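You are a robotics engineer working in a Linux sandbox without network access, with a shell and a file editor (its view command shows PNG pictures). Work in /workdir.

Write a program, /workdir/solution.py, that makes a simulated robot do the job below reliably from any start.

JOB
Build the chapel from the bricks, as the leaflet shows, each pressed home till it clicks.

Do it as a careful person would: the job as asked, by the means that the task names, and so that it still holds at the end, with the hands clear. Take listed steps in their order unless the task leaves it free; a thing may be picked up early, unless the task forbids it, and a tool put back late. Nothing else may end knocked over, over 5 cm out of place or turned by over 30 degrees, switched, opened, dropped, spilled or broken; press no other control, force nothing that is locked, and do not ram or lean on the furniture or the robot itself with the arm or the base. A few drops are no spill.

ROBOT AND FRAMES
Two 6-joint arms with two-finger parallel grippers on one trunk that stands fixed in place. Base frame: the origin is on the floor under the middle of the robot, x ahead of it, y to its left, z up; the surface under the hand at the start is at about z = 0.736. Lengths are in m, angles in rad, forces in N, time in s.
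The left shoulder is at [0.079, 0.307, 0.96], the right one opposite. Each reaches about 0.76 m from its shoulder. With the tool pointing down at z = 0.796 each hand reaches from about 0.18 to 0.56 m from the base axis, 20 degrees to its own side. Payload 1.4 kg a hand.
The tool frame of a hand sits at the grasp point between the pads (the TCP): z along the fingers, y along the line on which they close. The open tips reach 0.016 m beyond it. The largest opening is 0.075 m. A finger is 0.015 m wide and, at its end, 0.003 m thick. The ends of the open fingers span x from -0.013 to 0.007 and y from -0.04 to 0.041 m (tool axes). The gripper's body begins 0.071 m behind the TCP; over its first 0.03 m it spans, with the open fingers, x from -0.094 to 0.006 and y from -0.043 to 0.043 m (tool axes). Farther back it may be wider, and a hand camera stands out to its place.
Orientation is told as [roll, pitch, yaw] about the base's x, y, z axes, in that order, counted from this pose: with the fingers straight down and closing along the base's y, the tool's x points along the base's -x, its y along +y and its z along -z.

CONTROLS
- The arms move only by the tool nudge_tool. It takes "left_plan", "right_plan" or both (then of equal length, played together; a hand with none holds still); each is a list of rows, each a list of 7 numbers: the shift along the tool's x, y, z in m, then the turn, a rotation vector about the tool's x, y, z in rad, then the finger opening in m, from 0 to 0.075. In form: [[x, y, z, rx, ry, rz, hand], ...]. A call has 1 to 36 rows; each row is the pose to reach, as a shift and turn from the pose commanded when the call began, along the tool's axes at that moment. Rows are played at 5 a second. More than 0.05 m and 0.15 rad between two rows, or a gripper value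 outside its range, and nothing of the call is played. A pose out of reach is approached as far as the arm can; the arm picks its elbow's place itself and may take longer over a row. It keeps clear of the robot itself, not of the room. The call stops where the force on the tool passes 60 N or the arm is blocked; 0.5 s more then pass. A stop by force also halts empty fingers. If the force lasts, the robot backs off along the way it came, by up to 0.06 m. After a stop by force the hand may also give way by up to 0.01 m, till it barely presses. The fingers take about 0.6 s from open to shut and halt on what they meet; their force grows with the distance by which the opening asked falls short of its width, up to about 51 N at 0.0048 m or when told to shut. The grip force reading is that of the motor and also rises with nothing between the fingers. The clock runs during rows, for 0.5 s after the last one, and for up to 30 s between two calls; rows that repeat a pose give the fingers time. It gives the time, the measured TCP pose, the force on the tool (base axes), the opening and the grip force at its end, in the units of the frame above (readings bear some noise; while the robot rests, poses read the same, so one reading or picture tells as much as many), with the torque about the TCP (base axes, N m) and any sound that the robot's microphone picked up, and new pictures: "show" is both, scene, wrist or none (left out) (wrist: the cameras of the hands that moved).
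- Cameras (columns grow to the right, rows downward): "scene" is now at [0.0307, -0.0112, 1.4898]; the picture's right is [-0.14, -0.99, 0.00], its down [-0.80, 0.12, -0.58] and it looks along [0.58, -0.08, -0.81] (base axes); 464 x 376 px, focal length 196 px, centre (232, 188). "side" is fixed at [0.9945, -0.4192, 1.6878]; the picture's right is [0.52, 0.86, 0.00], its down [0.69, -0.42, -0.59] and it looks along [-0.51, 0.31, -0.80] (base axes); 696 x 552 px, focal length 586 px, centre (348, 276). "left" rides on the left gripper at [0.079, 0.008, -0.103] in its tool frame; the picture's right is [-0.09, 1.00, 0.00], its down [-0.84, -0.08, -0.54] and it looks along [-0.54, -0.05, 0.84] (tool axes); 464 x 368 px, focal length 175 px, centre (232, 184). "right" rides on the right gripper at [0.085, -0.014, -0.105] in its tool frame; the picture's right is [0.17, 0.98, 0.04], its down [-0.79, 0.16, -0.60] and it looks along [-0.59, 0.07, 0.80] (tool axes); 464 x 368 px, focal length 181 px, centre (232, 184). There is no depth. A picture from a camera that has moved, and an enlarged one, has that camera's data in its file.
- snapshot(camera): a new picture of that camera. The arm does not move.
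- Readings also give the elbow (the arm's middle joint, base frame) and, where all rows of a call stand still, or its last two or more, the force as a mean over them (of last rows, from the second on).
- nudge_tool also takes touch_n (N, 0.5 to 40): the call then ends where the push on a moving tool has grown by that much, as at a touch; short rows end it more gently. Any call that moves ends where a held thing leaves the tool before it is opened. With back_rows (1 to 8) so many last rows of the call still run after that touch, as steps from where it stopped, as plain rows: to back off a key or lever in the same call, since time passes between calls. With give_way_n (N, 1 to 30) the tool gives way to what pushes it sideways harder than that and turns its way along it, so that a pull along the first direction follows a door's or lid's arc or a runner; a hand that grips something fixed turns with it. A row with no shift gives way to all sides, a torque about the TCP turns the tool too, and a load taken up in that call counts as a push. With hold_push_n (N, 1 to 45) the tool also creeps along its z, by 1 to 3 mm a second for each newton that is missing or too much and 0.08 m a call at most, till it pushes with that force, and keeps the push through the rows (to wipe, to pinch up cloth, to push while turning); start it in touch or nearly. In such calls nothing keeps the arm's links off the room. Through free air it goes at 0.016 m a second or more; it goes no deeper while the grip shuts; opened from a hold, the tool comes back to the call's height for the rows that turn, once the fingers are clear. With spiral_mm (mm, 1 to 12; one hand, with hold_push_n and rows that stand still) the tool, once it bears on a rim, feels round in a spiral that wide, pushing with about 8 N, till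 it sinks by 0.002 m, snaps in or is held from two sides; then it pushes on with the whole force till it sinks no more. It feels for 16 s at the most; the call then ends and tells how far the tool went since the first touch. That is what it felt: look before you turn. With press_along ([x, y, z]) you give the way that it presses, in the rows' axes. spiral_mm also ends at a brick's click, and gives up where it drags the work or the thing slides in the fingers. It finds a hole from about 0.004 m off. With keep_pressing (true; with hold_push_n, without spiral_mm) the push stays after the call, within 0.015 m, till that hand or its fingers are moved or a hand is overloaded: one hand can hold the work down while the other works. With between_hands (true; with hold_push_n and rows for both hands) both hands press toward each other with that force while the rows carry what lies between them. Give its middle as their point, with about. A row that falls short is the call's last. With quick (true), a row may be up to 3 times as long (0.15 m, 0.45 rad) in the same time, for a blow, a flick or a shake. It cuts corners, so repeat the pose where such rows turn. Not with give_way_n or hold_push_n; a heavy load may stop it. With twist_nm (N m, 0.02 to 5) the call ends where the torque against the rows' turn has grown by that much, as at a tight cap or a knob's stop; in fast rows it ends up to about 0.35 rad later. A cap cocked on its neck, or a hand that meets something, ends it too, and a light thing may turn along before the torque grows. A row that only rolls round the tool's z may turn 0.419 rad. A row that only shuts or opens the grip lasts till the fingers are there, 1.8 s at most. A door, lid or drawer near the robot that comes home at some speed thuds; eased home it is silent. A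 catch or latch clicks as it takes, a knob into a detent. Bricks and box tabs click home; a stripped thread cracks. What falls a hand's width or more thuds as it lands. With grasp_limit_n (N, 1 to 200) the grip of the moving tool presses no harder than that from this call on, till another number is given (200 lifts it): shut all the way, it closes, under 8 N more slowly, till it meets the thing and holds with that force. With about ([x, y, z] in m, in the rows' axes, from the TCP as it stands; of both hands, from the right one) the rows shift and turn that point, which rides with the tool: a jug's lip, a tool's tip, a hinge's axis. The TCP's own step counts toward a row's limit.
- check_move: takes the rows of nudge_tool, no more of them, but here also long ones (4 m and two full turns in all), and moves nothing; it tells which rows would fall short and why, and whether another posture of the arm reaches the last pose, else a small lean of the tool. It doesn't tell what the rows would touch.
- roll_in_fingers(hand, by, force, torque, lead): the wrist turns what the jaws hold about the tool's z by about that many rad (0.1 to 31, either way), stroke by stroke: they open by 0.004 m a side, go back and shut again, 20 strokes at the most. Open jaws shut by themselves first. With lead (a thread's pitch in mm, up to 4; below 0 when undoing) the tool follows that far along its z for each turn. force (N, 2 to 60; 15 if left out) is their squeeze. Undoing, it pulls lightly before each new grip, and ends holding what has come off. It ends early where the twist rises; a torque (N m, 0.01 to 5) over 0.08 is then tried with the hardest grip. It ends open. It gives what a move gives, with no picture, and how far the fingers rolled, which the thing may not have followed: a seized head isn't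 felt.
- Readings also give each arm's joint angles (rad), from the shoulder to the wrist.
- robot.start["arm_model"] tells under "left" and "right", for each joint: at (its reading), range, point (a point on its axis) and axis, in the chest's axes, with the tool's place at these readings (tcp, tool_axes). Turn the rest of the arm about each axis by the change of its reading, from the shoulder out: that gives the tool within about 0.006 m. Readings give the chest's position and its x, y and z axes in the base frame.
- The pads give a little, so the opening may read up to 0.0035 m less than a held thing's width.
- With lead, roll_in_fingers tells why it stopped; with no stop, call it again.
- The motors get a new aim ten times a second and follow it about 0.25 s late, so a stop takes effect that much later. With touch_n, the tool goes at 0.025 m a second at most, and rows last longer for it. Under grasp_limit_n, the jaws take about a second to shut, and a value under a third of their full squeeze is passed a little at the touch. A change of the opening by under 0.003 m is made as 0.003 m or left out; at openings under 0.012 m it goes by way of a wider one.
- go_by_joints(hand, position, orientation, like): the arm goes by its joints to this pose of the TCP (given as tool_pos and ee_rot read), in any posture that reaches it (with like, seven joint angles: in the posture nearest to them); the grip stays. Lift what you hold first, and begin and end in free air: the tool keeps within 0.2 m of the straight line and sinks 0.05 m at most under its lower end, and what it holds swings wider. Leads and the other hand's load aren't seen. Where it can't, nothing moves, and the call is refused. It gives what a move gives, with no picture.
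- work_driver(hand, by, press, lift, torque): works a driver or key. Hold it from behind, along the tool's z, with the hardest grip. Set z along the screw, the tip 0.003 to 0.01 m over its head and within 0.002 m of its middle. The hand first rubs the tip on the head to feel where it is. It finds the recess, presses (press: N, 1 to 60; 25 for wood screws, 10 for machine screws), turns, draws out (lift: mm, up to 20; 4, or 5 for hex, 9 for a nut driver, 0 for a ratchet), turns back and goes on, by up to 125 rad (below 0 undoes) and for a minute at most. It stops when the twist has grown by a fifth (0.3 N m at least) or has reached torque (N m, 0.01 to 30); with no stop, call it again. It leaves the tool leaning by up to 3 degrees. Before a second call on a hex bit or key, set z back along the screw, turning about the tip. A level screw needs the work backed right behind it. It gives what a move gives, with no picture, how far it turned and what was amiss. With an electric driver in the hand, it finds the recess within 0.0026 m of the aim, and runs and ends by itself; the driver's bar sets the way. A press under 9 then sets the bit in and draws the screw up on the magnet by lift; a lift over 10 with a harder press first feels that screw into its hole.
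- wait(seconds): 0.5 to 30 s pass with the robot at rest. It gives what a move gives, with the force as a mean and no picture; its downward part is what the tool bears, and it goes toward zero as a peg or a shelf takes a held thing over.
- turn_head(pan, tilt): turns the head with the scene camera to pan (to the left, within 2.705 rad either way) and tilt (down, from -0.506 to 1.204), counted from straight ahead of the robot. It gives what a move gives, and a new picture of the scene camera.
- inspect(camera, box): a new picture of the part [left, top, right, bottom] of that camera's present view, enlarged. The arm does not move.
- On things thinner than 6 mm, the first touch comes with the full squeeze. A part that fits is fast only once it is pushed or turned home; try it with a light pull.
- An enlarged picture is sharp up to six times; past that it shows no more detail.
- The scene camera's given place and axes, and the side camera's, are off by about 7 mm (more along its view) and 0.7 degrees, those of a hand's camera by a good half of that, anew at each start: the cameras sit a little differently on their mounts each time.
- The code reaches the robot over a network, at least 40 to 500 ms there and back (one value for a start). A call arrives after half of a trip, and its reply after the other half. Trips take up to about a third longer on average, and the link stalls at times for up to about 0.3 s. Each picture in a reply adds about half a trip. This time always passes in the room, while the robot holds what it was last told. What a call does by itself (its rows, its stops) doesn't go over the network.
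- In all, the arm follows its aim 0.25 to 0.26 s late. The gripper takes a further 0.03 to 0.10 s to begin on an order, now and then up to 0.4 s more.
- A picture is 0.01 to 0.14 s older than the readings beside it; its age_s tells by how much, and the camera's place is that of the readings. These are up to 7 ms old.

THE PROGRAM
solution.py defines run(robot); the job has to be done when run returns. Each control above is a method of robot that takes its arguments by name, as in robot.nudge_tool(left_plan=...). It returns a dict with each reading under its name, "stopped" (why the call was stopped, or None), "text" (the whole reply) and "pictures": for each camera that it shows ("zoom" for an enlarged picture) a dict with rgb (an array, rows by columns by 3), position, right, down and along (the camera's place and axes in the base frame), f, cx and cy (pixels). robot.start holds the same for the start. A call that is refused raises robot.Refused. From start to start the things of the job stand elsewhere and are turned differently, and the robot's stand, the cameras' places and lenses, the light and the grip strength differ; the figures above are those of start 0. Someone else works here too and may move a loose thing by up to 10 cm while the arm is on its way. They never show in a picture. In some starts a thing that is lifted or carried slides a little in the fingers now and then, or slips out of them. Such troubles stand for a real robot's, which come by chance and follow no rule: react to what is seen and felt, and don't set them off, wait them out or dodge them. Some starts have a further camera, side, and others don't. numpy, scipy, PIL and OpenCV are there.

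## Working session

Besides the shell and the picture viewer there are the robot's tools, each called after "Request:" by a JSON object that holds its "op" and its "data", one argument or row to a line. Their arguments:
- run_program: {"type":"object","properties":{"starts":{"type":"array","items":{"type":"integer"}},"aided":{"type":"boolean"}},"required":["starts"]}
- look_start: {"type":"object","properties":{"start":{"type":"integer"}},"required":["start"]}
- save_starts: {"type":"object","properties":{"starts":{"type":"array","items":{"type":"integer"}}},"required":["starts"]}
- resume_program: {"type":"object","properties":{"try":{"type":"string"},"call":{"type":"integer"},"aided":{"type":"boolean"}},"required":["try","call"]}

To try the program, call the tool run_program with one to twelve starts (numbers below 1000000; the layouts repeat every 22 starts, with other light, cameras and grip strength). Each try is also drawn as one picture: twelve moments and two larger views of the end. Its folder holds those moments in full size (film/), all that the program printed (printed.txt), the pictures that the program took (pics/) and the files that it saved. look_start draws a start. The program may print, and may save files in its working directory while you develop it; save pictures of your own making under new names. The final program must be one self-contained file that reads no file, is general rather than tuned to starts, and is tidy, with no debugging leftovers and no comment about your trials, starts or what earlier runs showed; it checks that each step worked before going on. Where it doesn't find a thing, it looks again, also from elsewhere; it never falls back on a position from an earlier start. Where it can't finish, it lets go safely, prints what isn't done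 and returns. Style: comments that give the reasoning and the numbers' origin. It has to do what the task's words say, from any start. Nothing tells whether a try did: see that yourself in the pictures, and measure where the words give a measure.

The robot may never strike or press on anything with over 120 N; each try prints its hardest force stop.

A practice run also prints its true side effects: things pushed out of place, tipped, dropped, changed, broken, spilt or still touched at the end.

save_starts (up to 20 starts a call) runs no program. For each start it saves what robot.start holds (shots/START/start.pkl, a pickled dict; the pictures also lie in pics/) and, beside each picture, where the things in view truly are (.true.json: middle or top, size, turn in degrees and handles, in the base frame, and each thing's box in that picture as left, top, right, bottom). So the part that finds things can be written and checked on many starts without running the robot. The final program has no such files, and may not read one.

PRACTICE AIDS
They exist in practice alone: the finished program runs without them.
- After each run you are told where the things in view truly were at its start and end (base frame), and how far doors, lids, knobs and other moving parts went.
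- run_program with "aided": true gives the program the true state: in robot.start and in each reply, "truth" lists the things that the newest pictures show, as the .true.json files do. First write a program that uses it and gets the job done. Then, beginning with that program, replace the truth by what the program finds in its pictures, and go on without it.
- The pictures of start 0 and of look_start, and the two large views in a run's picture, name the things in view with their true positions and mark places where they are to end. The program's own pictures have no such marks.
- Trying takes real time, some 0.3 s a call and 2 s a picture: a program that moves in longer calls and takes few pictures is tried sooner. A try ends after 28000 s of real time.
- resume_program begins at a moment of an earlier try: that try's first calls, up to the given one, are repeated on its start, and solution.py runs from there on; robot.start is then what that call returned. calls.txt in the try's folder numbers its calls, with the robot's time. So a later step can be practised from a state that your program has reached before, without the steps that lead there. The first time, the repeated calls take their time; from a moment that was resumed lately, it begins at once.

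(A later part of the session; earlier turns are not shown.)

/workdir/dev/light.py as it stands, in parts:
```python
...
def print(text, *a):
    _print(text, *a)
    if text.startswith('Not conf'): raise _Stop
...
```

Request:
{"op": "run_program", "data": {
  "starts": [107,111]
}}

```text
start 107: the program ran to its end; ended at 1622 s after 961 calls; force stops 0; side effects: none; picture: runs/060_start107/film.png
truly, at the start (base frame, m): green base plate middle [0.523, -0.159, 0.742], turned -28.0 degrees; beige two-by-two building tile middle [0.649, -0.295, 0.74], turned 169.0 degrees; brown two-by-two brick middle [0.526, -0.454, 0.748], turned -39.0 degrees; grey two-by-three brick middle [0.378, -0.571, 0.748], turned -78.0 degrees; grey two-by-three brick middle [0.596, 0.018, 0.748], turned 148.0 degrees; blue two-by-three brick middle [0.463, 0.336, 0.748], turned 70.0 degrees; brown two-by-two brick middle [0.37, -0.343, 0.748], turned -65.0 degrees; purple two-by-three brick middle [0.254, -0.261, 0.748], turned 114.0 degrees; white two-by-four brick middle [0.379, 0.184, 0.748], turned 21.0 degrees; white two-by-four brick middle [0.257, -0.423, 0.748], turned -87.0 degrees; red two-by-three sloped brick middle [0.258, 0.114, 0.748], turned 79.0 degrees; white two-by-two brick middle [0.717, 0.261, 0.748], turned 75.0 degrees; red two-by-three sloped brick middle [0.474, 0.035, 0.748], turned 123.0 degrees; light blue two-by-two brick middle [0.614, -0.373, 0.748], turned 11.0 degrees; red two-by-two building plate middle [0.398, -0.258, 0.742], turned -114.0 degrees; yellow one-by-two brick middle [0.482, -0.037, 0.748], turned 88.0 degrees
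truly, at the end (base frame, m): green base plate middle [0.321, 0.026, 0.742], turned -105.0 degrees; beige two-by-two building tile middle [0.306, 0.03, 0.746], turned -105.0 degrees; brown two-by-two brick middle [0.337, 0.021, 0.774], turned 74.0 degrees; grey two-by-three brick middle [0.326, -0.017, 0.755], turned 74.0 degrees; grey two-by-three brick middle [0.348, 0.06, 0.755], turned -106.0 degrees; blue two-by-three brick middle [0.348, 0.06, 0.774], turned -106.0 degrees; brown two-by-two brick middle [0.337, 0.021, 0.755], turned -15.0 degrees; purple two-by-three brick middle [0.326, -0.017, 0.774], turned 75.0 degrees; white two-by-four brick middle [0.345, 0.052, 0.793], turned -106.0 degrees; white two-by-four brick middle [0.328, -0.009, 0.793], turned 75.0 degrees; red two-by-three sloped brick middle [0.348, 0.06, 0.812], turned 74.0 degrees; white two-by-two brick middle [0.337, 0.021, 0.812], turned -15.0 degrees; red two-by-three sloped brick middle [0.326, -0.017, 0.812], turned -105.0 degrees; light blue two-by-two brick middle [0.337, 0.021, 0.832], turned 75.0 degrees; red two-by-two building plate middle [0.337, 0.021, 0.844], turned -15.0 degrees; yellow one-by-two brick middle [0.482, -0.037, 0.748], turned 88.0 degrees
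Not confirmed: a click is still missing after piece 14 of 18.

start 111: the program ran to its end; ended at 1563 s after 942 calls; force stops 0; side effects: none; picture: runs/060_start111/film.png
truly, at the start (base frame, m): green base plate middle [0.509, -0.04, 0.743], turned -104.0 degrees; beige two-by-two building tile middle [0.457, -0.374, 0.741], turned -55.0 degrees; brown two-by-two brick middle [0.611, -0.481, 0.749], turned 97.0 degrees; grey two-by-three brick middle [0.338, -0.128, 0.749], turned -117.0 degrees; grey two-by-three brick middle [0.251, -0.317, 0.749], turned -172.0 degrees; blue two-by-three brick middle [0.643, 0.113, 0.749], turned -90.0 degrees; brown two-by-two brick middle [0.481, 0.151, 0.749], turned 5.0 degrees; purple two-by-three brick middle [0.552, 0.201, 0.749], turned 122.0 degrees; white two-by-four brick middle [0.677, -0.405, 0.749], turned 94.0 degrees; white two-by-four brick middle [0.449, -0.567, 0.749], turned 66.0 degrees; red two-by-three sloped brick middle [0.704, 0.239, 0.749], turned 92.0 degrees; white two-by-two brick middle [0.512, -0.195, 0.749], turned 151.0 degrees; red two-by-three sloped brick middle [0.371, 0.248, 0.749], turned -67.0 degrees; light blue two-by-two brick middle [0.372, -0.447, 0.749], turned -129.0 degrees; red two-by-two building plate middle [0.345, -0.22, 0.743], turned 52.0 degrees; yellow one-by-two brick middle [0.426, 0.252, 0.749], turned 92.0 degrees
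truly, at the end (base frame, m): green base plate middle [0.342, 0.007, 0.743], turned -90.0 degrees; beige two-by-two building tile middle [0.326, 0.007, 0.747], turned 90.0 degrees; brown two-by-two brick middle [0.358, 0.007, 0.775], turned 179.0 degrees; grey two-by-three brick middle [0.359, 0.047, 0.756], turned -90.0 degrees; grey two-by-three brick middle [0.358, -0.033, 0.756], turned 90.0 degrees; blue two-by-three brick middle [0.359, 0.047, 0.775], turned 90.0 degrees; brown two-by-two brick middle [0.358, 0.007, 0.756], turned -90.0 degrees; purple two-by-three brick middle [0.358, -0.033, 0.775], turned 90.0 degrees; white two-by-four brick middle [0.359, 0.039, 0.794], turned -90.0 degrees; white two-by-four brick middle [0.358, -0.025, 0.794], turned -90.0 degrees; red two-by-three sloped brick middle [0.358, -0.033, 0.813], turned -90.0 degrees; white two-by-two brick middle [0.359, 0.007, 0.813], turned -90.0 degrees; red two-by-three sloped brick middle [0.359, 0.047, 0.814], turned 90.0 degrees; light blue two-by-two brick middle [0.359, 0.007, 0.833], turned 0.0 degrees; red two-by-two building plate middle [0.359, 0.007, 0.845], turned 90.0 degrees; yellow one-by-two brick middle [0.351, 0.007, 0.916], turned 89.0 degrees
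Looking again: the blue 2x3 brick is not where it was seen
The chapel is built.
```

```bash
cd /workdir; cmp runs/060_start107/calls.txt runs/057_start107/calls.txt; cmp runs/060_start111/calls.txt runs/057_start111/calls.txt; tail -42 runs/060_start107/light.txt; echo; grep -v measure runs/060_start107/light.txt | tr '\n' ';'; echo; grep -v measure runs/060_start111/light.txt | tr '\n' ';'
```

```text
runs/060_start107/calls.txt runs/057_start107/calls.txt differ: byte 194, line 12
runs/060_start111/calls.txt runs/057_start111/calls.txt differ: byte 195, line 12
737 measure 13  [-5.8 -1.1  8.5] due 1
739 measure 13  [-0.4  0.4  7.4] due 1
741 measure 13  [-5.8 -0.8  8.3] due 1
743 measure 13  [-2.1 -0.2  6.6] due 1
745 measure 13 pressed [-2.3 -0.2  4.3] due 1
747 measure 13 pressed [-2.3 -0.2  4.3] due 1
749 measure 13 pressed [-2.2 -0.3  4.1] due 1
751 measure 13 pressed [-2.3 -0.2  4.1] due 1
752 heard click
753 measure 13 pressed [-2.3 -0.2  3.8] due 0
755 measure 13 pressed [-1.9 -0.3  3.4] due 0
758 measure 14  [ 0.4  1.4 11.1] due 0
760 firm 13 due 0
773 measure 14  [ 1.9  0.5 35.3] due 1
775 measure 14  [2.2 2.8 4. ] due 1
777 measure 14  [0.2 2.5 6.2] due 1
779 measure 14  [-0.9  1.   8. ] due 1
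781 measure 14  [ 0.3 -2.3  7.1] due 1
783 measure 14  [-0.3 -0.1  7.2] due 1
785 measure 14 pressed [-0.3 -0.2  7.1] due 1
787 measure 14 pressed [-0.3 -0.3  7.1] due 1
789 measure 14 pressed [-0.3 -0.1  7.3] due 1
791 measure 14  [-1.3  0.1  9. ] due 1
793 measure 14  [-0.7 -1.7  8.9] due 1
795 measure 14  [-0.7 -1.9  8.4] due 1
797 measure 14  [ 0.1 -2.1  6.7] due 1
799 measure 14  [ 0.3 -1.6  6.6] due 1
801 measure 14  [-0.6  3.2  7.9] due 1
803 measure 14  [ 0.3 -3.3  6.5] due 1
805 measure 14  [-1.2  0.9  8.5] due 1
807 measure 14  [-0.2 -1.3  7.1] due 1
809 measure 14  [ 0.2 -0.5  6.6] due 1
811 measure 14 pressed [ 0.1 -0.5  6.5] due 1
812 heard click
813 measure 14 pressed [0.  0.  1.9] due 0
815 measure 14 pressed [-0.  -0.   1.8] due 1
817 measure 14 pressed [-0.  -0.   1.8] due 1
819 measure 14 pressed [-0.   0.   1.9] due 1
821 measure 14 pressed [-0.   0.   1.9] due 1
823 measure 14  [ 0.3 -1.9 -0.4] due 1
827 measure 15  [ 2.1 -1.5  8.3] due 1
829 firm 14 due 1
222 heard click;230 firm 1 due 0;282 heard click;290 firm 2 due 0;314 heard click;322 firm 3 due 0;348 heard click;356 firm 4 due 0;386 heard click;394 firm 5 due 0;419 heard click;427 firm 6 due 0;466 firm 7 due 1;481 heard click;508 heard click;516 firm 8 due 0;540 heard click;548 firm 9 due 0;607 heard click;615 firm 10 due 0;655 heard click;663 firm 11 due 0;693 heard click;701 firm 12 due 0;752 heard click;760 firm 13 due 0;812 heard click;829 firm 14 due 1;
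247 heard click;255 firm 1 due 0;288 heard click;296 firm 2 due 0;317 heard click;325 firm 3 due 0;371 heard click;379 firm 4 due 0;407 heard click;415 firm 5 due 0;445 heard click;453 firm 6 due 0;491 heard click;499 firm 7 due 0;520 heard click;528 firm 8 due 0;556 heard click;564 firm 9 due 0;600 heard click;608 firm 10 due 0;653 firm 11 due 1;662 heard click;688 heard click;696 firm 12 due 0;731 heard click;741 firm 13 due 0;769 heard click;777 firm 14 due 0;793 heard click;803 firm 15 due 0;843 heard click;853 firm 16 due 0;869 heard click;879 firm 17 due 0;910 heard click;920 firm 18 due 0;
```

```bash
cd /workdir && cat > solution.py <<'E'
def run(robot):
    print('heard:', robot.start.get('heard'), robot.start['t'])
E
```

```text
(no output)
```

Request:
{"op": "resume_program", "data": {
  "try": "057_start111",
  "call": 539
}}

```text
start 111: the program ran to its end; ended at 888 s after 0 calls; force stops 0; side effects: chapel is still touched; picture: runs/061_start111/film.png
truly, at the start (base frame, m): green base plate middle [0.509, -0.04, 0.743], turned -104.0 degrees; beige two-by-two building tile middle [0.457, -0.374, 0.741], turned -55.0 degrees; brown two-by-two brick middle [0.611, -0.481, 0.749], turned 97.0 degrees; grey two-by-three brick middle [0.338, -0.128, 0.749], turned -117.0 degrees; grey two-by-three brick middle [0.251, -0.317, 0.749], turned -172.0 degrees; blue two-by-three brick middle [0.643, 0.113, 0.749], turned -90.0 degrees; brown two-by-two brick middle [0.481, 0.151, 0.749], turned 5.0 degrees; purple two-by-three brick middle [0.552, 0.201, 0.749], turned 122.0 degrees; white two-by-four brick middle [0.677, -0.405, 0.749], turned 94.0 degrees; white two-by-four brick middle [0.449, -0.567, 0.749],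 turned 66.0 degrees; red two-by-three sloped brick middle [0.704, 0.239, 0.749], turned 92.0 degrees; white two-by-two brick middle [0.512, -0.195, 0.749], turned 151.0 degrees; red two-by-three sloped brick middle [0.371, 0.248, 0.749], turned -67.0 degrees; light blue two-by-two brick middle [0.372, -0.447, 0.749], turned -129.0 degrees; red two-by-two building plate middle [0.345, -0.22, 0.743], turned 52.0 degrees; yellow one-by-two brick middle [0.426, 0.252, 0.749], turned 92.0 degrees
truly, at the end (base frame, m): green base plate middle [0.341, 0.01, 0.743], turned -92.0 degrees; beige two-by-two building tile middle [0.325, 0.01, 0.747], turned 88.0 degrees; brown two-by-two brick middle [0.357, 0.009, 0.775], turned 178.0 degrees; grey two-by-three brick middle [0.359, 0.049, 0.756], turned -92.0 degrees; grey two-by-three brick middle [0.356, -0.031, 0.756], turned 88.0 degrees; blue two-by-three brick middle [0.359, 0.049, 0.775], turned -92.0 degrees; brown two-by-two brick middle [0.357, 0.009, 0.756], turned -92.0 degrees; purple two-by-three brick middle [0.356, -0.031, 0.775], turned 88.0 degrees; white two-by-four brick middle [0.358, 0.041, 0.794], turned -92.0 degrees; white two-by-four brick middle [0.356, -0.022, 0.797], turned -92.0 degrees; red two-by-three sloped brick middle [0.461, 0.405, 0.749], turned 104.0 degrees; white two-by-two brick middle [0.512, -0.195, 0.749], turned 151.0 degrees; red two-by-three sloped brick middle [0.359, 0.322, 0.749], turned 84.0 degrees; light blue two-by-two brick middle [0.372, -0.447, 0.749], turned -129.0 degrees; red two-by-two building plate middle [0.345, -0.22, 0.743], turned 52.0 degrees; yellow one-by-two brick middle [0.426, 0.252, 0.749], turned 92.0 degrees
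heard: None 888.2
```

Request:
{"op": "resume_program", "data": {
  "try": "057_start107",
  "call": 785
}}

```text
start 107: the program ran to its end; ended at 1273 s after 0 calls; force stops 0; side effects: chapel is still touched; chapel is still touched; picture: runs/062_start107/film.png
truly, at the start (base frame, m): green base plate middle [0.523, -0.159, 0.742], turned -28.0 degrees; beige two-by-two building tile middle [0.649, -0.295, 0.74], turned 169.0 degrees; brown two-by-two brick middle [0.526, -0.454, 0.748], turned -39.0 degrees; grey two-by-three brick middle [0.378, -0.571, 0.748], turned -78.0 degrees; grey two-by-three brick middle [0.596, 0.018, 0.748], turned 148.0 degrees; blue two-by-three brick middle [0.463, 0.336, 0.748], turned 70.0 degrees; brown two-by-two brick middle [0.37, -0.343, 0.748], turned -65.0 degrees; purple two-by-three brick middle [0.254, -0.261, 0.748], turned 114.0 degrees; white two-by-four brick middle [0.379, 0.184, 0.748], turned 21.0 degrees; white two-by-four brick middle [0.257, -0.423, 0.748], turned -87.0 degrees; red two-by-three sloped brick middle [0.258, 0.114, 0.748], turned 79.0 degrees; white two-by-two brick middle [0.717, 0.261, 0.748], turned 75.0 degrees; red two-by-three sloped brick middle [0.474, 0.035, 0.748], turned 123.0 degrees; light blue two-by-two brick middle [0.614, -0.373, 0.748], turned 11.0 degrees; red two-by-two building plate middle [0.398, -0.258, 0.742], turned -114.0 degrees; yellow one-by-two brick middle [0.482, -0.037, 0.748], turned 88.0 degrees
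truly, at the end (base frame, m): green base plate middle [0.326, 0.023, 0.742], turned -103.0 degrees; beige two-by-two building tile middle [0.31, 0.026, 0.746], turned -103.0 degrees; brown two-by-two brick middle [0.341, 0.019, 0.774], turned 77.0 degrees; grey two-by-three brick middle [0.332, -0.02, 0.755], turned 77.0 degrees; grey two-by-three brick middle [0.35, 0.058, 0.755], turned -103.0 degrees; blue two-by-three brick middle [0.35, 0.058, 0.774], turned -103.0 degrees; brown two-by-two brick middle [0.341, 0.019, 0.755], turned -13.0 degrees; purple two-by-three brick middle [0.332, -0.02, 0.774], turned 77.0 degrees; white two-by-four brick middle [0.348, 0.05, 0.793], turned -103.0 degrees; white two-by-four brick middle [0.334, -0.012, 0.793], turned 77.0 degrees; red two-by-three sloped brick middle [0.35, 0.058, 0.812], turned 77.0 degrees; white two-by-two brick middle [0.341, 0.019, 0.812], turned -13.0 degrees; red two-by-three sloped brick middle [0.332, -0.02, 0.813], turned -103.0 degrees; light blue two-by-two brick middle [0.341, 0.019, 0.832], turned 77.0 degrees; red two-by-two building plate middle [0.341, 0.019, 0.845], turned -13.0 degrees; yellow one-by-two brick middle [0.482, -0.037, 0.748], turned 88.0 degrees
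heard: click 1272.9
```

Request:
{"op": "resume_program", "data": {
  "try": "057_start111",
  "call": 541
}}

```text
start 111: the program ran to its end; ended at 891 s after 0 calls; force stops 0; side effects: chapel is still touched; picture: runs/063_start111/film.png
truly, at the start (base frame, m): green base plate middle [0.509, -0.04, 0.743], turned -104.0 degrees; beige two-by-two building tile middle [0.457, -0.374, 0.741], turned -55.0 degrees; brown two-by-two brick middle [0.611, -0.481, 0.749], turned 97.0 degrees; grey two-by-three brick middle [0.338, -0.128, 0.749], turned -117.0 degrees; grey two-by-three brick middle [0.251, -0.317, 0.749], turned -172.0 degrees; blue two-by-three brick middle [0.643, 0.113, 0.749], turned -90.0 degrees; brown two-by-two brick middle [0.481, 0.151, 0.749], turned 5.0 degrees; purple two-by-three brick middle [0.552, 0.201, 0.749], turned 122.0 degrees; white two-by-four brick middle [0.677, -0.405, 0.749], turned 94.0 degrees; white two-by-four brick middle [0.449, -0.567, 0.749], turned 66.0 degrees; red two-by-three sloped brick middle [0.704, 0.239, 0.749], turned 92.0 degrees; white two-by-two brick middle [0.512, -0.195, 0.749], turned 151.0 degrees; red two-by-three sloped brick middle [0.371, 0.248, 0.749], turned -67.0 degrees; light blue two-by-two brick middle [0.372, -0.447, 0.749], turned -129.0 degrees; red two-by-two building plate middle [0.345, -0.22, 0.743], turned 52.0 degrees; yellow one-by-two brick middle [0.426, 0.252, 0.749], turned 92.0 degrees
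truly, at the end (base frame, m): green base plate middle [0.341, 0.01, 0.743], turned -92.0 degrees; beige two-by-two building tile middle [0.325, 0.01, 0.747], turned 88.0 degrees; brown two-by-two brick middle [0.357, 0.009, 0.775], turned 178.0 degrees; grey two-by-three brick middle [0.359, 0.049, 0.756], turned -92.0 degrees; grey two-by-three brick middle [0.356, -0.031, 0.756], turned 88.0 degrees; blue two-by-three brick middle [0.359, 0.049, 0.775], turned -92.0 degrees; brown two-by-two brick middle [0.357, 0.009, 0.756], turned -92.0 degrees; purple two-by-three brick middle [0.356, -0.031, 0.775], turned 88.0 degrees; white two-by-four brick middle [0.358, 0.041, 0.794], turned -92.0 degrees; white two-by-four brick middle [0.356, -0.022, 0.795], turned -92.0 degrees; red two-by-three sloped brick middle [0.461, 0.405, 0.749], turned 104.0 degrees; white two-by-two brick middle [0.512, -0.195, 0.749], turned 151.0 degrees; red two-by-three sloped brick middle [0.359, 0.322, 0.749], turned 84.0 degrees; light blue two-by-two brick middle [0.372, -0.447, 0.749], turned -129.0 degrees; red two-by-two building plate middle [0.345, -0.22, 0.743], turned 52.0 degrees; yellow one-by-two brick middle [0.426, 0.252, 0.749], turned 92.0 degrees
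heard: None 891.3
```

Request:
{"op": "resume_program", "data": {
  "try": "057_start111",
  "call": 542
}}

```text
start 111: the program ran to its end; ended at 892 s after 0 calls; force stops 0; side effects: chapel is still touched; picture: runs/064_start111/film.png
truly, at the start (base frame, m): green base plate middle [0.509, -0.04, 0.743], turned -104.0 degrees; beige two-by-two building tile middle [0.457, -0.374, 0.741], turned -55.0 degrees; brown two-by-two brick middle [0.611, -0.481, 0.749], turned 97.0 degrees; grey two-by-three brick middle [0.338, -0.128, 0.749], turned -117.0 degrees; grey two-by-three brick middle [0.251, -0.317, 0.749], turned -172.0 degrees; blue two-by-three brick middle [0.643, 0.113, 0.749], turned -90.0 degrees; brown two-by-two brick middle [0.481, 0.151, 0.749], turned 5.0 degrees; purple two-by-three brick middle [0.552, 0.201, 0.749], turned 122.0 degrees; white two-by-four brick middle [0.677, -0.405, 0.749], turned 94.0 degrees; white two-by-four brick middle [0.449, -0.567, 0.749], turned 66.0 degrees; red two-by-three sloped brick middle [0.704, 0.239, 0.749], turned 92.0 degrees; white two-by-two brick middle [0.512, -0.195, 0.749], turned 151.0 degrees; red two-by-three sloped brick middle [0.371, 0.248, 0.749], turned -67.0 degrees; light blue two-by-two brick middle [0.372, -0.447, 0.749], turned -129.0 degrees; red two-by-two building plate middle [0.345, -0.22, 0.743], turned 52.0 degrees; yellow one-by-two brick middle [0.426, 0.252, 0.749], turned 92.0 degrees
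truly, at the end (base frame, m): green base plate middle [0.341, 0.01, 0.743], turned -92.0 degrees; beige two-by-two building tile middle [0.325, 0.01, 0.747], turned 88.0 degrees; brown two-by-two brick middle [0.357, 0.009, 0.775], turned 178.0 degrees; grey two-by-three brick middle [0.359, 0.049, 0.756], turned -92.0 degrees; grey two-by-three brick middle [0.356, -0.031, 0.756], turned 88.0 degrees; blue two-by-three brick middle [0.359, 0.049, 0.775], turned -92.0 degrees; brown two-by-two brick middle [0.357, 0.009, 0.756], turned -92.0 degrees; purple two-by-three brick middle [0.356, -0.031, 0.775], turned 88.0 degrees; white two-by-four brick middle [0.358, 0.041, 0.794], turned -92.0 degrees; white two-by-four brick middle [0.356, -0.022, 0.795], turned -92.0 degrees; red two-by-three sloped brick middle [0.461, 0.405, 0.749], turned 104.0 degrees; white two-by-two brick middle [0.512, -0.195, 0.749], turned 151.0 degrees; red two-by-three sloped brick middle [0.359, 0.322, 0.749], turned 84.0 degrees; light blue two-by-two brick middle [0.372, -0.447, 0.749], turned -129.0 degrees; red two-by-two building plate middle [0.345, -0.22, 0.743], turned 52.0 degrees; yellow one-by-two brick middle [0.426, 0.252, 0.749], turned 92.0 degrees
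heard: None 891.4
```

Request:
{"op": "resume_program", "data": {
  "try": "057_start111",
  "call": 543
}}

```text
start 111: the program ran to its end; ended at 894 s after 0 calls; force stops 0; side effects: chapel is still touched; picture: runs/065_start111/film.png
truly, at the start (base frame, m): green base plate middle [0.509, -0.04, 0.743], turned -104.0 degrees; beige two-by-two building tile middle [0.457, -0.374, 0.741], turned -55.0 degrees; brown two-by-two brick middle [0.611, -0.481, 0.749], turned 97.0 degrees; grey two-by-three brick middle [0.338, -0.128, 0.749], turned -117.0 degrees; grey two-by-three brick middle [0.251, -0.317, 0.749], turned -172.0 degrees; blue two-by-three brick middle [0.643, 0.113, 0.749], turned -90.0 degrees; brown two-by-two brick middle [0.481, 0.151, 0.749], turned 5.0 degrees; purple two-by-three brick middle [0.552, 0.201, 0.749], turned 122.0 degrees; white two-by-four brick middle [0.677, -0.405, 0.749], turned 94.0 degrees; white two-by-four brick middle [0.449, -0.567, 0.749], turned 66.0 degrees; red two-by-three sloped brick middle [0.704, 0.239, 0.749], turned 92.0 degrees; white two-by-two brick middle [0.512, -0.195, 0.749], turned 151.0 degrees; red two-by-three sloped brick middle [0.371, 0.248, 0.749], turned -67.0 degrees; light blue two-by-two brick middle [0.372, -0.447, 0.749], turned -129.0 degrees; red two-by-two building plate middle [0.345, -0.22, 0.743], turned 52.0 degrees; yellow one-by-two brick middle [0.426, 0.252, 0.749], turned 92.0 degrees
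truly, at the end (base frame, m): green base plate middle [0.341, 0.01, 0.743], turned -92.0 degrees; beige two-by-two building tile middle [0.325, 0.01, 0.747], turned 88.0 degrees; brown two-by-two brick middle [0.357, 0.009, 0.775], turned 178.0 degrees; grey two-by-three brick middle [0.359, 0.049, 0.756], turned -92.0 degrees; grey two-by-three brick middle [0.356, -0.031, 0.756], turned 88.0 degrees; blue two-by-three brick middle [0.359, 0.049, 0.775], turned -92.0 degrees; brown two-by-two brick middle [0.357, 0.009, 0.756], turned -92.0 degrees; purple two-by-three brick middle [0.356, -0.031, 0.775], turned 88.0 degrees; white two-by-four brick middle [0.358, 0.041, 0.794], turned -92.0 degrees; white two-by-four brick middle [0.356, -0.022, 0.795], turned -92.0 degrees; red two-by-three sloped brick middle [0.461, 0.405, 0.749], turned 104.0 degrees; white two-by-two brick middle [0.512, -0.195, 0.749], turned 151.0 degrees; red two-by-three sloped brick middle [0.359, 0.322, 0.749], turned 84.0 degrees; light blue two-by-two brick middle [0.372, -0.447, 0.749], turned -129.0 degrees; red two-by-two building plate middle [0.345, -0.22, 0.743], turned 52.0 degrees; yellow one-by-two brick middle [0.426, 0.252, 0.749], turned 92.0 degrees
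heard: None 894.4
```

```bash
cd /workdir; cat solution.py
```

```text
def run(robot):
    print('heard:', robot.start.get('heard'), robot.start['t'])
```

Request:
{"op": "resume_program", "data": {
  "try": "057_start111",
  "call": 545
}}

```text
start 111: the program ran to its end; ended at 898 s after 0 calls; force stops 0; side effects: chapel is still touched; picture: runs/066_start111/film.png
truly, at the start (base frame, m): green base plate middle [0.509, -0.04, 0.743], turned -104.0 degrees; beige two-by-two building tile middle [0.457, -0.374, 0.741], turned -55.0 degrees; brown two-by-two brick middle [0.611, -0.481, 0.749], turned 97.0 degrees; grey two-by-three brick middle [0.338, -0.128, 0.749], turned -117.0 degrees; grey two-by-three brick middle [0.251, -0.317, 0.749], turned -172.0 degrees; blue two-by-three brick middle [0.643, 0.113, 0.749], turned -90.0 degrees; brown two-by-two brick middle [0.481, 0.151, 0.749], turned 5.0 degrees; purple two-by-three brick middle [0.552, 0.201, 0.749], turned 122.0 degrees; white two-by-four brick middle [0.677, -0.405, 0.749], turned 94.0 degrees; white two-by-four brick middle [0.449, -0.567, 0.749], turned 66.0 degrees; red two-by-three sloped brick middle [0.704, 0.239, 0.749], turned 92.0 degrees; white two-by-two brick middle [0.512, -0.195, 0.749], turned 151.0 degrees; red two-by-three sloped brick middle [0.371, 0.248, 0.749], turned -67.0 degrees; light blue two-by-two brick middle [0.372, -0.447, 0.749], turned -129.0 degrees; red two-by-two building plate middle [0.345, -0.22, 0.743], turned 52.0 degrees; yellow one-by-two brick middle [0.426, 0.252, 0.749], turned 92.0 degrees
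truly, at the end (base frame, m): green base plate middle [0.341, 0.01, 0.743], turned -92.0 degrees; beige two-by-two building tile middle [0.325, 0.01, 0.747], turned 88.0 degrees; brown two-by-two brick middle [0.357, 0.009, 0.775], turned 178.0 degrees; grey two-by-three brick middle [0.359, 0.049, 0.756], turned -92.0 degrees; grey two-by-three brick middle [0.356, -0.031, 0.756], turned 88.0 degrees; blue two-by-three brick middle [0.359, 0.049, 0.775], turned -92.0 degrees; brown two-by-two brick middle [0.357, 0.009, 0.756], turned -92.0 degrees; purple two-by-three brick middle [0.356, -0.031, 0.775], turned 88.0 degrees; white two-by-four brick middle [0.358, 0.041, 0.794], turned -92.0 degrees; white two-by-four brick middle [0.356, -0.022, 0.795], turned -92.0 degrees; red two-by-three sloped brick middle [0.461, 0.405, 0.749], turned 104.0 degrees; white two-by-two brick middle [0.512, -0.195, 0.749], turned 151.0 degrees; red two-by-three sloped brick middle [0.359, 0.322, 0.749], turned 84.0 degrees; light blue two-by-two brick middle [0.372, -0.447, 0.749], turned -129.0 degrees; red two-by-two building plate middle [0.345, -0.22, 0.743], turned 52.0 degrees; yellow one-by-two brick middle [0.426, 0.252, 0.749], turned 92.0 degrees
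heard: None 897.5
```

Request:
{"op": "resume_program", "data": {
  "try": "057_start111",
  "call": 547
}}

```text
start 111: the program ran to its end; ended at 901 s after 0 calls; force stops 0; side effects: chapel is still touched; picture: runs/067_start111/film.png
truly, at the start (base frame, m): green base plate middle [0.509, -0.04, 0.743], turned -104.0 degrees; beige two-by-two building tile middle [0.457, -0.374, 0.741], turned -55.0 degrees; brown two-by-two brick middle [0.611, -0.481, 0.749], turned 97.0 degrees; grey two-by-three brick middle [0.338, -0.128, 0.749], turned -117.0 degrees; grey two-by-three brick middle [0.251, -0.317, 0.749], turned -172.0 degrees; blue two-by-three brick middle [0.643, 0.113, 0.749], turned -90.0 degrees; brown two-by-two brick middle [0.481, 0.151, 0.749], turned 5.0 degrees; purple two-by-three brick middle [0.552, 0.201, 0.749], turned 122.0 degrees; white two-by-four brick middle [0.677, -0.405, 0.749], turned 94.0 degrees; white two-by-four brick middle [0.449, -0.567, 0.749], turned 66.0 degrees; red two-by-three sloped brick middle [0.704, 0.239, 0.749], turned 92.0 degrees; white two-by-two brick middle [0.512, -0.195, 0.749], turned 151.0 degrees; red two-by-three sloped brick middle [0.371, 0.248, 0.749], turned -67.0 degrees; light blue two-by-two brick middle [0.372, -0.447, 0.749], turned -129.0 degrees; red two-by-two building plate middle [0.345, -0.22, 0.743], turned 52.0 degrees; yellow one-by-two brick middle [0.426, 0.252, 0.749], turned 92.0 degrees
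truly, at the end (base frame, m): green base plate middle [0.341, 0.01, 0.743], turned -92.0 degrees; beige two-by-two building tile middle [0.325, 0.01, 0.747], turned 88.0 degrees; brown two-by-two brick middle [0.357, 0.009, 0.775], turned 178.0 degrees; grey two-by-three brick middle [0.359, 0.049, 0.756], turned -92.0 degrees; grey two-by-three brick middle [0.356, -0.031, 0.756], turned 88.0 degrees; blue two-by-three brick middle [0.359, 0.049, 0.775], turned -92.0 degrees; brown two-by-two brick middle [0.357, 0.009, 0.756], turned -92.0 degrees; purple two-by-three brick middle [0.356, -0.031, 0.775], turned 88.0 degrees; white two-by-four brick middle [0.358, 0.041, 0.794], turned -92.0 degrees; white two-by-four brick middle [0.356, -0.022, 0.795], turned -92.0 degrees; red two-by-three sloped brick middle [0.461, 0.405, 0.749], turned 104.0 degrees; white two-by-two brick middle [0.512, -0.195, 0.749], turned 151.0 degrees; red two-by-three sloped brick middle [0.359, 0.322, 0.749], turned 84.0 degrees; light blue two-by-two brick middle [0.372, -0.447, 0.749], turned -129.0 degrees; red two-by-two building plate middle [0.345, -0.22, 0.743], turned 52.0 degrees; yellow one-by-two brick middle [0.426, 0.252, 0.749], turned 92.0 degrees
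heard: pop 901.2
```

Request:
{"op": "resume_program", "data": {
  "try": "057_start111",
  "call": 544
}}

```text
start 111: the program ran to its end; ended at 895 s after 0 calls; force stops 0; side effects: chapel is still touched; picture: runs/068_start111/film.png
truly, at the start (base frame, m): green base plate middle [0.509, -0.04, 0.743], turned -104.0 degrees; beige two-by-two building tile middle [0.457, -0.374, 0.741], turned -55.0 degrees; brown two-by-two brick middle [0.611, -0.481, 0.749], turned 97.0 degrees; grey two-by-three brick middle [0.338, -0.128, 0.749], turned -117.0 degrees; grey two-by-three brick middle [0.251, -0.317, 0.749], turned -172.0 degrees; blue two-by-three brick middle [0.643, 0.113, 0.749], turned -90.0 degrees; brown two-by-two brick middle [0.481, 0.151, 0.749], turned 5.0 degrees; purple two-by-three brick middle [0.552, 0.201, 0.749], turned 122.0 degrees; white two-by-four brick middle [0.677, -0.405, 0.749], turned 94.0 degrees; white two-by-four brick middle [0.449, -0.567, 0.749], turned 66.0 degrees; red two-by-three sloped brick middle [0.704, 0.239, 0.749], turned 92.0 degrees; white two-by-two brick middle [0.512, -0.195, 0.749], turned 151.0 degrees; red two-by-three sloped brick middle [0.371, 0.248, 0.749], turned -67.0 degrees; light blue two-by-two brick middle [0.372, -0.447, 0.749], turned -129.0 degrees; red two-by-two building plate middle [0.345, -0.22, 0.743], turned 52.0 degrees; yellow one-by-two brick middle [0.426, 0.252, 0.749], turned 92.0 degrees
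truly, at the end (base frame, m): green base plate middle [0.341, 0.01, 0.743], turned -92.0 degrees; beige two-by-two building tile middle [0.325, 0.01, 0.747], turned 88.0 degrees; brown two-by-two brick middle [0.357, 0.009, 0.775], turned 178.0 degrees; grey two-by-three brick middle [0.359, 0.049, 0.756], turned -92.0 degrees; grey two-by-three brick middle [0.356, -0.031, 0.756], turned 88.0 degrees; blue two-by-three brick middle [0.359, 0.049, 0.775], turned -92.0 degrees; brown two-by-two brick middle [0.357, 0.009, 0.756], turned -92.0 degrees; purple two-by-three brick middle [0.356, -0.031, 0.775], turned 88.0 degrees; white two-by-four brick middle [0.358, 0.041, 0.794], turned -92.0 degrees; white two-by-four brick middle [0.356, -0.022, 0.795], turned -92.0 degrees; red two-by-three sloped brick middle [0.461, 0.405, 0.749], turned 104.0 degrees; white two-by-two brick middle [0.512, -0.195, 0.749], turned 151.0 degrees; red two-by-three sloped brick middle [0.359, 0.322, 0.749], turned 84.0 degrees; light blue two-by-two brick middle [0.372, -0.447, 0.749], turned -129.0 degrees; red two-by-two building plate middle [0.345, -0.22, 0.743], turned 52.0 degrees; yellow one-by-two brick middle [0.426, 0.252, 0.749], turned 92.0 degrees
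heard: None 894.5
```

```bash
cd /workdir && sed -n 2300,2490p tmp/solution_final_v3.py; sed -n 1575,1610p tmp/solution_final_v3.py; grep -n "^CHAPEL" -B8 -A22 tmp/solution_final_v3.py; cat dev/exp10.py
```

```text
            hand.play([hand.joints] * 4, opening)
            # Beside the tile the fingers may jam between the studs. Hanging from them, the base plate
            # slips down a little each time they shut and open.
            if attempt or hand.width < free:
                hand.rise(0.005)
                for _ in range(6):
                    hand.grip(0)
                    hand.grip(opening)
                    if hand.width > free:
                        break
            if not self.comes_along():
                break
        hand.rise(0.03)
        if not self.has_stayed():
            raise Mishap(f'the {self.shape.name} is not seen on the chapel')

    def has_stayed(self):
        """Whether the chapel, seen from above after letting go, looks more like one with the new piece than without."""
        hand, built = self.hand, self.room.built
        view = hand.look(self.place[:3, 3], 0.07)
        seen, quality = locate(view, self.parts + [(self.shape, np.eye(4))], inverse(hand.camera) @ self.place, 0.007,
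                               self.SPREAD, blinds=hand.blinds())
        without, with_it = (chapel_support(view, seen @ inverse(self.slot), count, hand.blinds())
                            for count in (built - 1, built))
        return quality > 0.6 and with_it > without


# ---------------------------------------------------------------- the job

PATIENCE = 100   # how many moves may go by without a new piece on the chapel; a setback counts as several
CLEAR_FIND = 0.83   # a wrong pose of a brick can match nearly this share of its edges


class Builder:
    def __init__(self, robot):
        self.robot, self.room = robot, Room()
        self.hands = self.room.arms = [Hand(robot, name, self.room) for name in SIDES]
        # A picture that shows nothing of what was expected can also leave a fit without any data.
        self.setbacks = Mishap, robot.Refused, ValueError, IndexError, cv2.error
        self.head_error = None   # how far the head camera's picture of the room has to be raised
        self.oriented = False    # whether both arms have been fitted to that picture
        self.site = None         # where the chapel is to be built
        self.settled = False     # whether the base plate has got there
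        self.firm = 0            # how many of the built pieces need no more pressing
        self.misread = []        # places where a hand did not find what the head had seen
        self.searches = 0        # how often the hands have looked for pieces that the head misses
        self.searched = False    # whether they have done so in vain since the head's last look
        self.unseen = len(CHAPEL)   # the fewest pieces that have ever been missing

    def only(self, hand):
        """The hand, with the other one out of its way."""
        for other in self.hands:
            if other is not hand:
                other.park()
        return hand

    def overview(self):
        """Eight enlarged pictures from the head, joined into one with a focal length of 1000 pixels."""
        whole = self.robot.turn_head(pan=0, tilt=0.95)['pictures']['scene']
        middle, scale = np.array([whole['cx'], whole['cy']] * 2), whole['f'] / 1000
        boxes = [middle + scale * np.array([u - 232, v - 188, u + 232, v + 188])
                 for v in (-55, 313) for u in (-684, -228, 228, 684)]
        return mosaic([self.robot.inspect(camera='scene', box=box.tolist())['pictures']['zoom'] for box in boxes])

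    def find_chapel(self, picture):
        """Finds the base plate, and checks that the last few pieces are still on it."""
        room, view = self.room, View(picture)
        camera = shifted(view.frame, UP * (self.head_error or 0))
        frame = Overview(picture, camera, TABLE).base_plate(chapel_parts(room.built))
        if frame is None:
            raise Mishap('the base plate is not in sight')
        if self.head_error is None:
            self.head_error = TABLE - frame[2, 3]
        counts = range(max(room.built - 4, 0), room.built + 1)
        room.built = max(counts, key=lambda count: chapel_support(view, inverse(camera) @ frame, count))
        self.firm = min(self.firm, room.built)
        # Till the first piece is on it, either long side may be the front; it is to face the robot.
        half_turn = np.pi * (room.built == 0 and frame[1, 0] > 0)
        room.plate.frame, room.plate.surveyed = flat(*frame[:2, 3], TABLE, yaw_of(frame) + half_turn), True

    def missing(self):
        """The sorts of the pieces that ought to lie on the table but are not known to."""
        room = self.room
        sorts = [step[:2] for step in CHAPEL[room.built:]] + list(SPARES)
        for piece in set(room.loose + [hand.piece for hand in self.hands]) - {None, room.plate}:
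            sorts.remove(piece.sort)
        return sorts

    def survey(self):
        room, held, known = self.room, [hand.piece for hand in self.hands], []
        self.only(None)
        picture = self.overview()
        if room.plate not in held:
            self.find_chapel(picture)
            known = [(shape, room.plate.frame @ slot) for shape, slot in chapel_parts(room.built)]
        overview = Overview(picture, shifted(View(picture).frame, UP * self.head_error), TABLE)
        room.outline, room.leaflet = overview.outline, overview.leaflet(known)
        former, room.loose = [piece for piece in room.loose if piece not in held], []
        self.misread += [piece.frame[:2, 3] for piece in former if piece.lost and piece.surveyed]
        room.loose = named([seen for seen in overview.loose_pieces(known)
                            if all(norm(seen.frame[:2, 3] - place) > 0.006 for place in self.misread)], self.missing())
        # A piece that is hidden, or hard to make out from here, is taken to lie where it lay.
        for piece in former:
            alone = all(norm((piece.frame - other.frame)[:3, 3]) > 0.015 for other in room.loose)
            if alone and not piece.lost and piece.sort in self.missing() and not overview.is_bare(piece.shape, piece.frame):
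                room.loose.append(piece)
        room.loose.sort(key=lambda piece: norm((piece.frame - room.plate.frame)[:3, 3]))
        room.unknown = overview.leftovers(known + [(piece.shape, piece.frame) for piece in room.loose])
        self.searched = False

    def search(self, sorts):
        """Looks with the hands' cameras, from all round, wherever a piece that the head misses may be. None if in vain."""
        room, finds = self.room, []
        self.searches += 1
        top = max(slot[2, 3] + shape.top for shape, slot in chapel_parts(room.built))
        chapel = room.plate.frame[:3, 3] + UP * top / 2
        places = sorted([chapel] + room.unknown[:3], key=lambda point: norm(point - chapel) < 0.2)
        for point in places:
            for swing, hand in product(np.add((0, 1.3, -0.8), 0.4 * np.sin(self.searches - 1)), self.hands):
                for quality, piece in self.only(hand).search(point, -swing * hand.side, sorts):
                    if quality > CLEAR_FIND:
                        return piece
                    finds.append((quality, piece))
                    # A doubtful find at the picture's edge gets a look of its own.
                    if len(places) < 6 and norm(np.subtract(places, piece.frame[:3, 3])[:, :2]).min() > 0.06:
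                        places.append(piece.frame[:3, 3])
        return max(finds, key=lambda find: find[0])[1] if finds else None

    def recover(self, sorts):
        room, piece = self.room, self.search(sorts)
        self.searched = piece is None
        if piece and off_plate(room.plate.frame, piece.frame[None, :3, 3]) < 0.03:
            for hand in self.hands:   # the same camera has to tell where both are
                if not hand.is_parked():
                    with suppress(Mishap):
                        hand.sight(room.plate, 0.01)
        if piece and room.is_in_place(piece):   # it has dropped onto its own studs, and only needs pressing
            room.built, room.clicks_due = room.built + 1, 1
        elif piece:
            room.loose.insert(0, piece)

    def get_bearings(self):
        """Fits both arms to the head's picture of the table. That counts only if the base plate lay still meanwhile."""
        before = self.room.plate.frame
        for hand in self.hands:
            hand.forget()
            self.only(hand).get_bearings()
        self.survey()
        self.oriented = norm(before[:2, 3] - self.room.plate.frame[:2, 3]) < 0.005

    def carry(self, piece, hand, grasp, frame):
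        if self.only(hand).take(piece, grasp):
            hand.set_down(frame)
            return True
        return False

    def move_plate(self):
        room, plan = self.room, self.room.plate_carry(self.site)
        if plan is None:
            raise Impasse('the base plate cannot be taken')
        if self.carry(room.plate, *plan):
            self.survey()
            self.settled = room.suits(room.plate.frame)

    def fetch(self, pieces, site, clearing=True):
        """One move that makes any of these pieces handier, if need be by clearing away another; False if there is none."""
        room = self.room
        for piece in pieces:
            plan = room.detour(piece, site)
            if plan:
                self.carry(piece, *plan)
                return True
        for piece in pieces:
            plan = None if any(room.holds(piece, piece.frame, room.boxes([piece]))) else room.rake(piece)
            if plan:
                self.only(plan[0]).rake(piece, *plan[1:])
                return True
        return clearing and any(self.fetch(room.crowding(piece), site, False) for piece in pieces)

    def add_piece(self, piece):
        room = self.room
        ways = room.direct(piece.frame, CHAPEL[room.built], room.plate.frame, room.boxes([piece]))
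        _, hand, grasp, slot = min(ways, key=lambda way: way[0])
        if self.only(hand).take(piece, grasp):
            self.fit(hand, piece, slot)

    def fit(self, hand, piece, slot):
        room, fitting = self.room, Fitting(hand, slot)
        room.clicks_due += 1
        try:
            fitting.seat()
                    if can_build(arm, site @ slot, grasp):
                        rolls = [abs(arm.joints_for(at @ grasp.hand)[5]) for at in (frame, site @ slot)]
                        yield 0.3 * rolls[0] + rolls[1] + 5 * arm.radius(site[:3, 3]), arm, grasp, slot

    def ways_to_press(self, piece, point, newest):
        """The arms and poses, handiest first, that put the shut fingertips on this point of a part of the chapel."""
        higher = [box_of(shape, self.plate.frame @ slot) for shape, slot in chapel_parts(self.built)
                  if slot[2, 3] + shape.height > piece.slot[2, 3] + piece.shape.height + 0.001]
        boxes = Boxes(higher + [box_of(other.shape, other.frame) for other in self.loose] + self.leaflet + [TABLE_BOX])
        grasps = [Grasp(shifted(grasp.hand, point - apply(grasp.hand, TIP)), 0, 0, grasp.lean)
                  for grasp in grasps_of(piece.shape, crosswise=not newest)]
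        ways = [(arm, grasp) for arm, grasp in product(self.arms, grasps)
                if can_build(arm, piece.frame, grasp) and can_take(arm, piece.frame, grasp, boxes)]
        return sorted(ways, key=lambda way: (way[0].is_parked(), abs(way[0].joints_for(piece.frame @ way[1].hand)[5])))

    def at_its_turn(self, piece, site):
        """The step that a piece is for, and the obstacles as they will be then."""
        queue = self.queue()
        turn = queue.index(piece)
        return CHAPEL[self.built + turn], self.boxes(queue[:turn + 1], site, turn)

    def is_handy(self, piece, site):
        step, boxes = self.at_its_turn(piece, site)
        return piece.shape is step.shape and not piece.perched and any(self.direct(piece.frame, step, site, boxes))

    def holds(self, piece, frame, boxes):
        """The ways, as (arm, grasp), to take a piece that lies at frame just to carry it; upright and by its middle first."""
        arms = sorted((arm for arm in self.arms if arm.radius(frame[:3, 3]) < 0.74), key=lambda arm: arm.radius(frame[:3, 3]))
        for end, lean, arm in product((0, 1, -1), CARRY_LEANS, arms):
            if end and (piece is self.plate or lean > 0.6):
                continue
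            grasps = (chapel_grasps(self.built, lean) if piece is self.plate else
                      grasps_of(piece.shape, lean, True) if piece.shape in RESTS else fallen_grasps(piece.shape, lean))
            grasps = [toward_end(piece.shape, grasp, end) for grasp in sorted(grasps, key=lambda grasp: grasp.width)]
            for grasp in grasps + [grasp._replace(opening=grasp.width + 0.01) for grasp in grasps]:
                if can_take(arm, frame, grasp, boxes):
249-
250-def step(shape, colour, x, y, level, yaw=0):
251-    """x and y in studs from the base plate's middle, to the right and to the back; level in bricks."""
252-    return Step(shape, colour, flat(x * PITCH, y * PITCH, THIN + level * BRICK, yaw))
253-
254-
255-# The leaflet's order. Within one of its pictures the middle piece goes first, so that no piece
256-# has to be fitted between two others.
257:CHAPEL = (
258-    step(TILE, 'beige', 0, -1, 0), step(B22, 'brown', 0, 1, 0),
259-    step(B23, 'grey', -2.5, 1, 0), step(B23, 'grey', 2.5, 1, 0),
260-    step(B22, 'brown', 0, 1, 1), step(B23, 'blue', -2.5, 1, 1), step(B23, 'purple', 2.5, 1, 1),
261-    step(B24, 'white', -2, 1, 2), step(B24, 'white', 2, 1, 2),
262-    step(B22, 'white', 0, 1, 3), step(SLOPE, 'red', -2.5, 1, 3), step(SLOPE, 'red', 2.5, 1, 3, np.pi),
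263-    step(B22, 'light blue', 0, 1, 4), step(PLATE, 'red', 0, 1, 5),
264-    step(B12, 'yellow', 0, 0.5, 16 / 3), step(B12, 'yellow', 0, 0.5, 19 / 3),
265-    step(B14, 'yellow', 0, 0.5, 22 / 3), step(B12, 'yellow', 0, 0.5, 25 / 3),
266-)
267-SPARES = ((B24, 'red'), (B22, 'grey'))   # on the table, but not in the leaflet
268-
269-
270-def chapel_parts(count):
271-    """The base plate and the first count pieces, as (shape, pose on the base plate)."""
272-    return [(BASE, np.eye(4))] + [(shape, slot) for shape, _, slot in CHAPEL[:count]]
273-
274-
275-# ---------------------------------------------------------------- fitting shapes to pictures
276-
277-def visible_edges(parts, eye, step, blinds=()):
278-    """The edge samples of parts, a list of (shape, pose), that the eye can see.
279-

def run(robot):
    robot=_Tap(robot)
    robot.start=dict(robot.start); robot.start['pictures']={n:robot.snapshot(camera=n)['pictures'][n] for n in SIDES}
    b=Builder(robot); room=b.room; room.built=9
    for h in b.hands: h.opening=float(h.width)*(h.width>.005)
    b.look_again(); b.get_bearings(); room.clicks_due=1
    b.make_firm(); _print('built',room.built)
    b.lift_hands()
```

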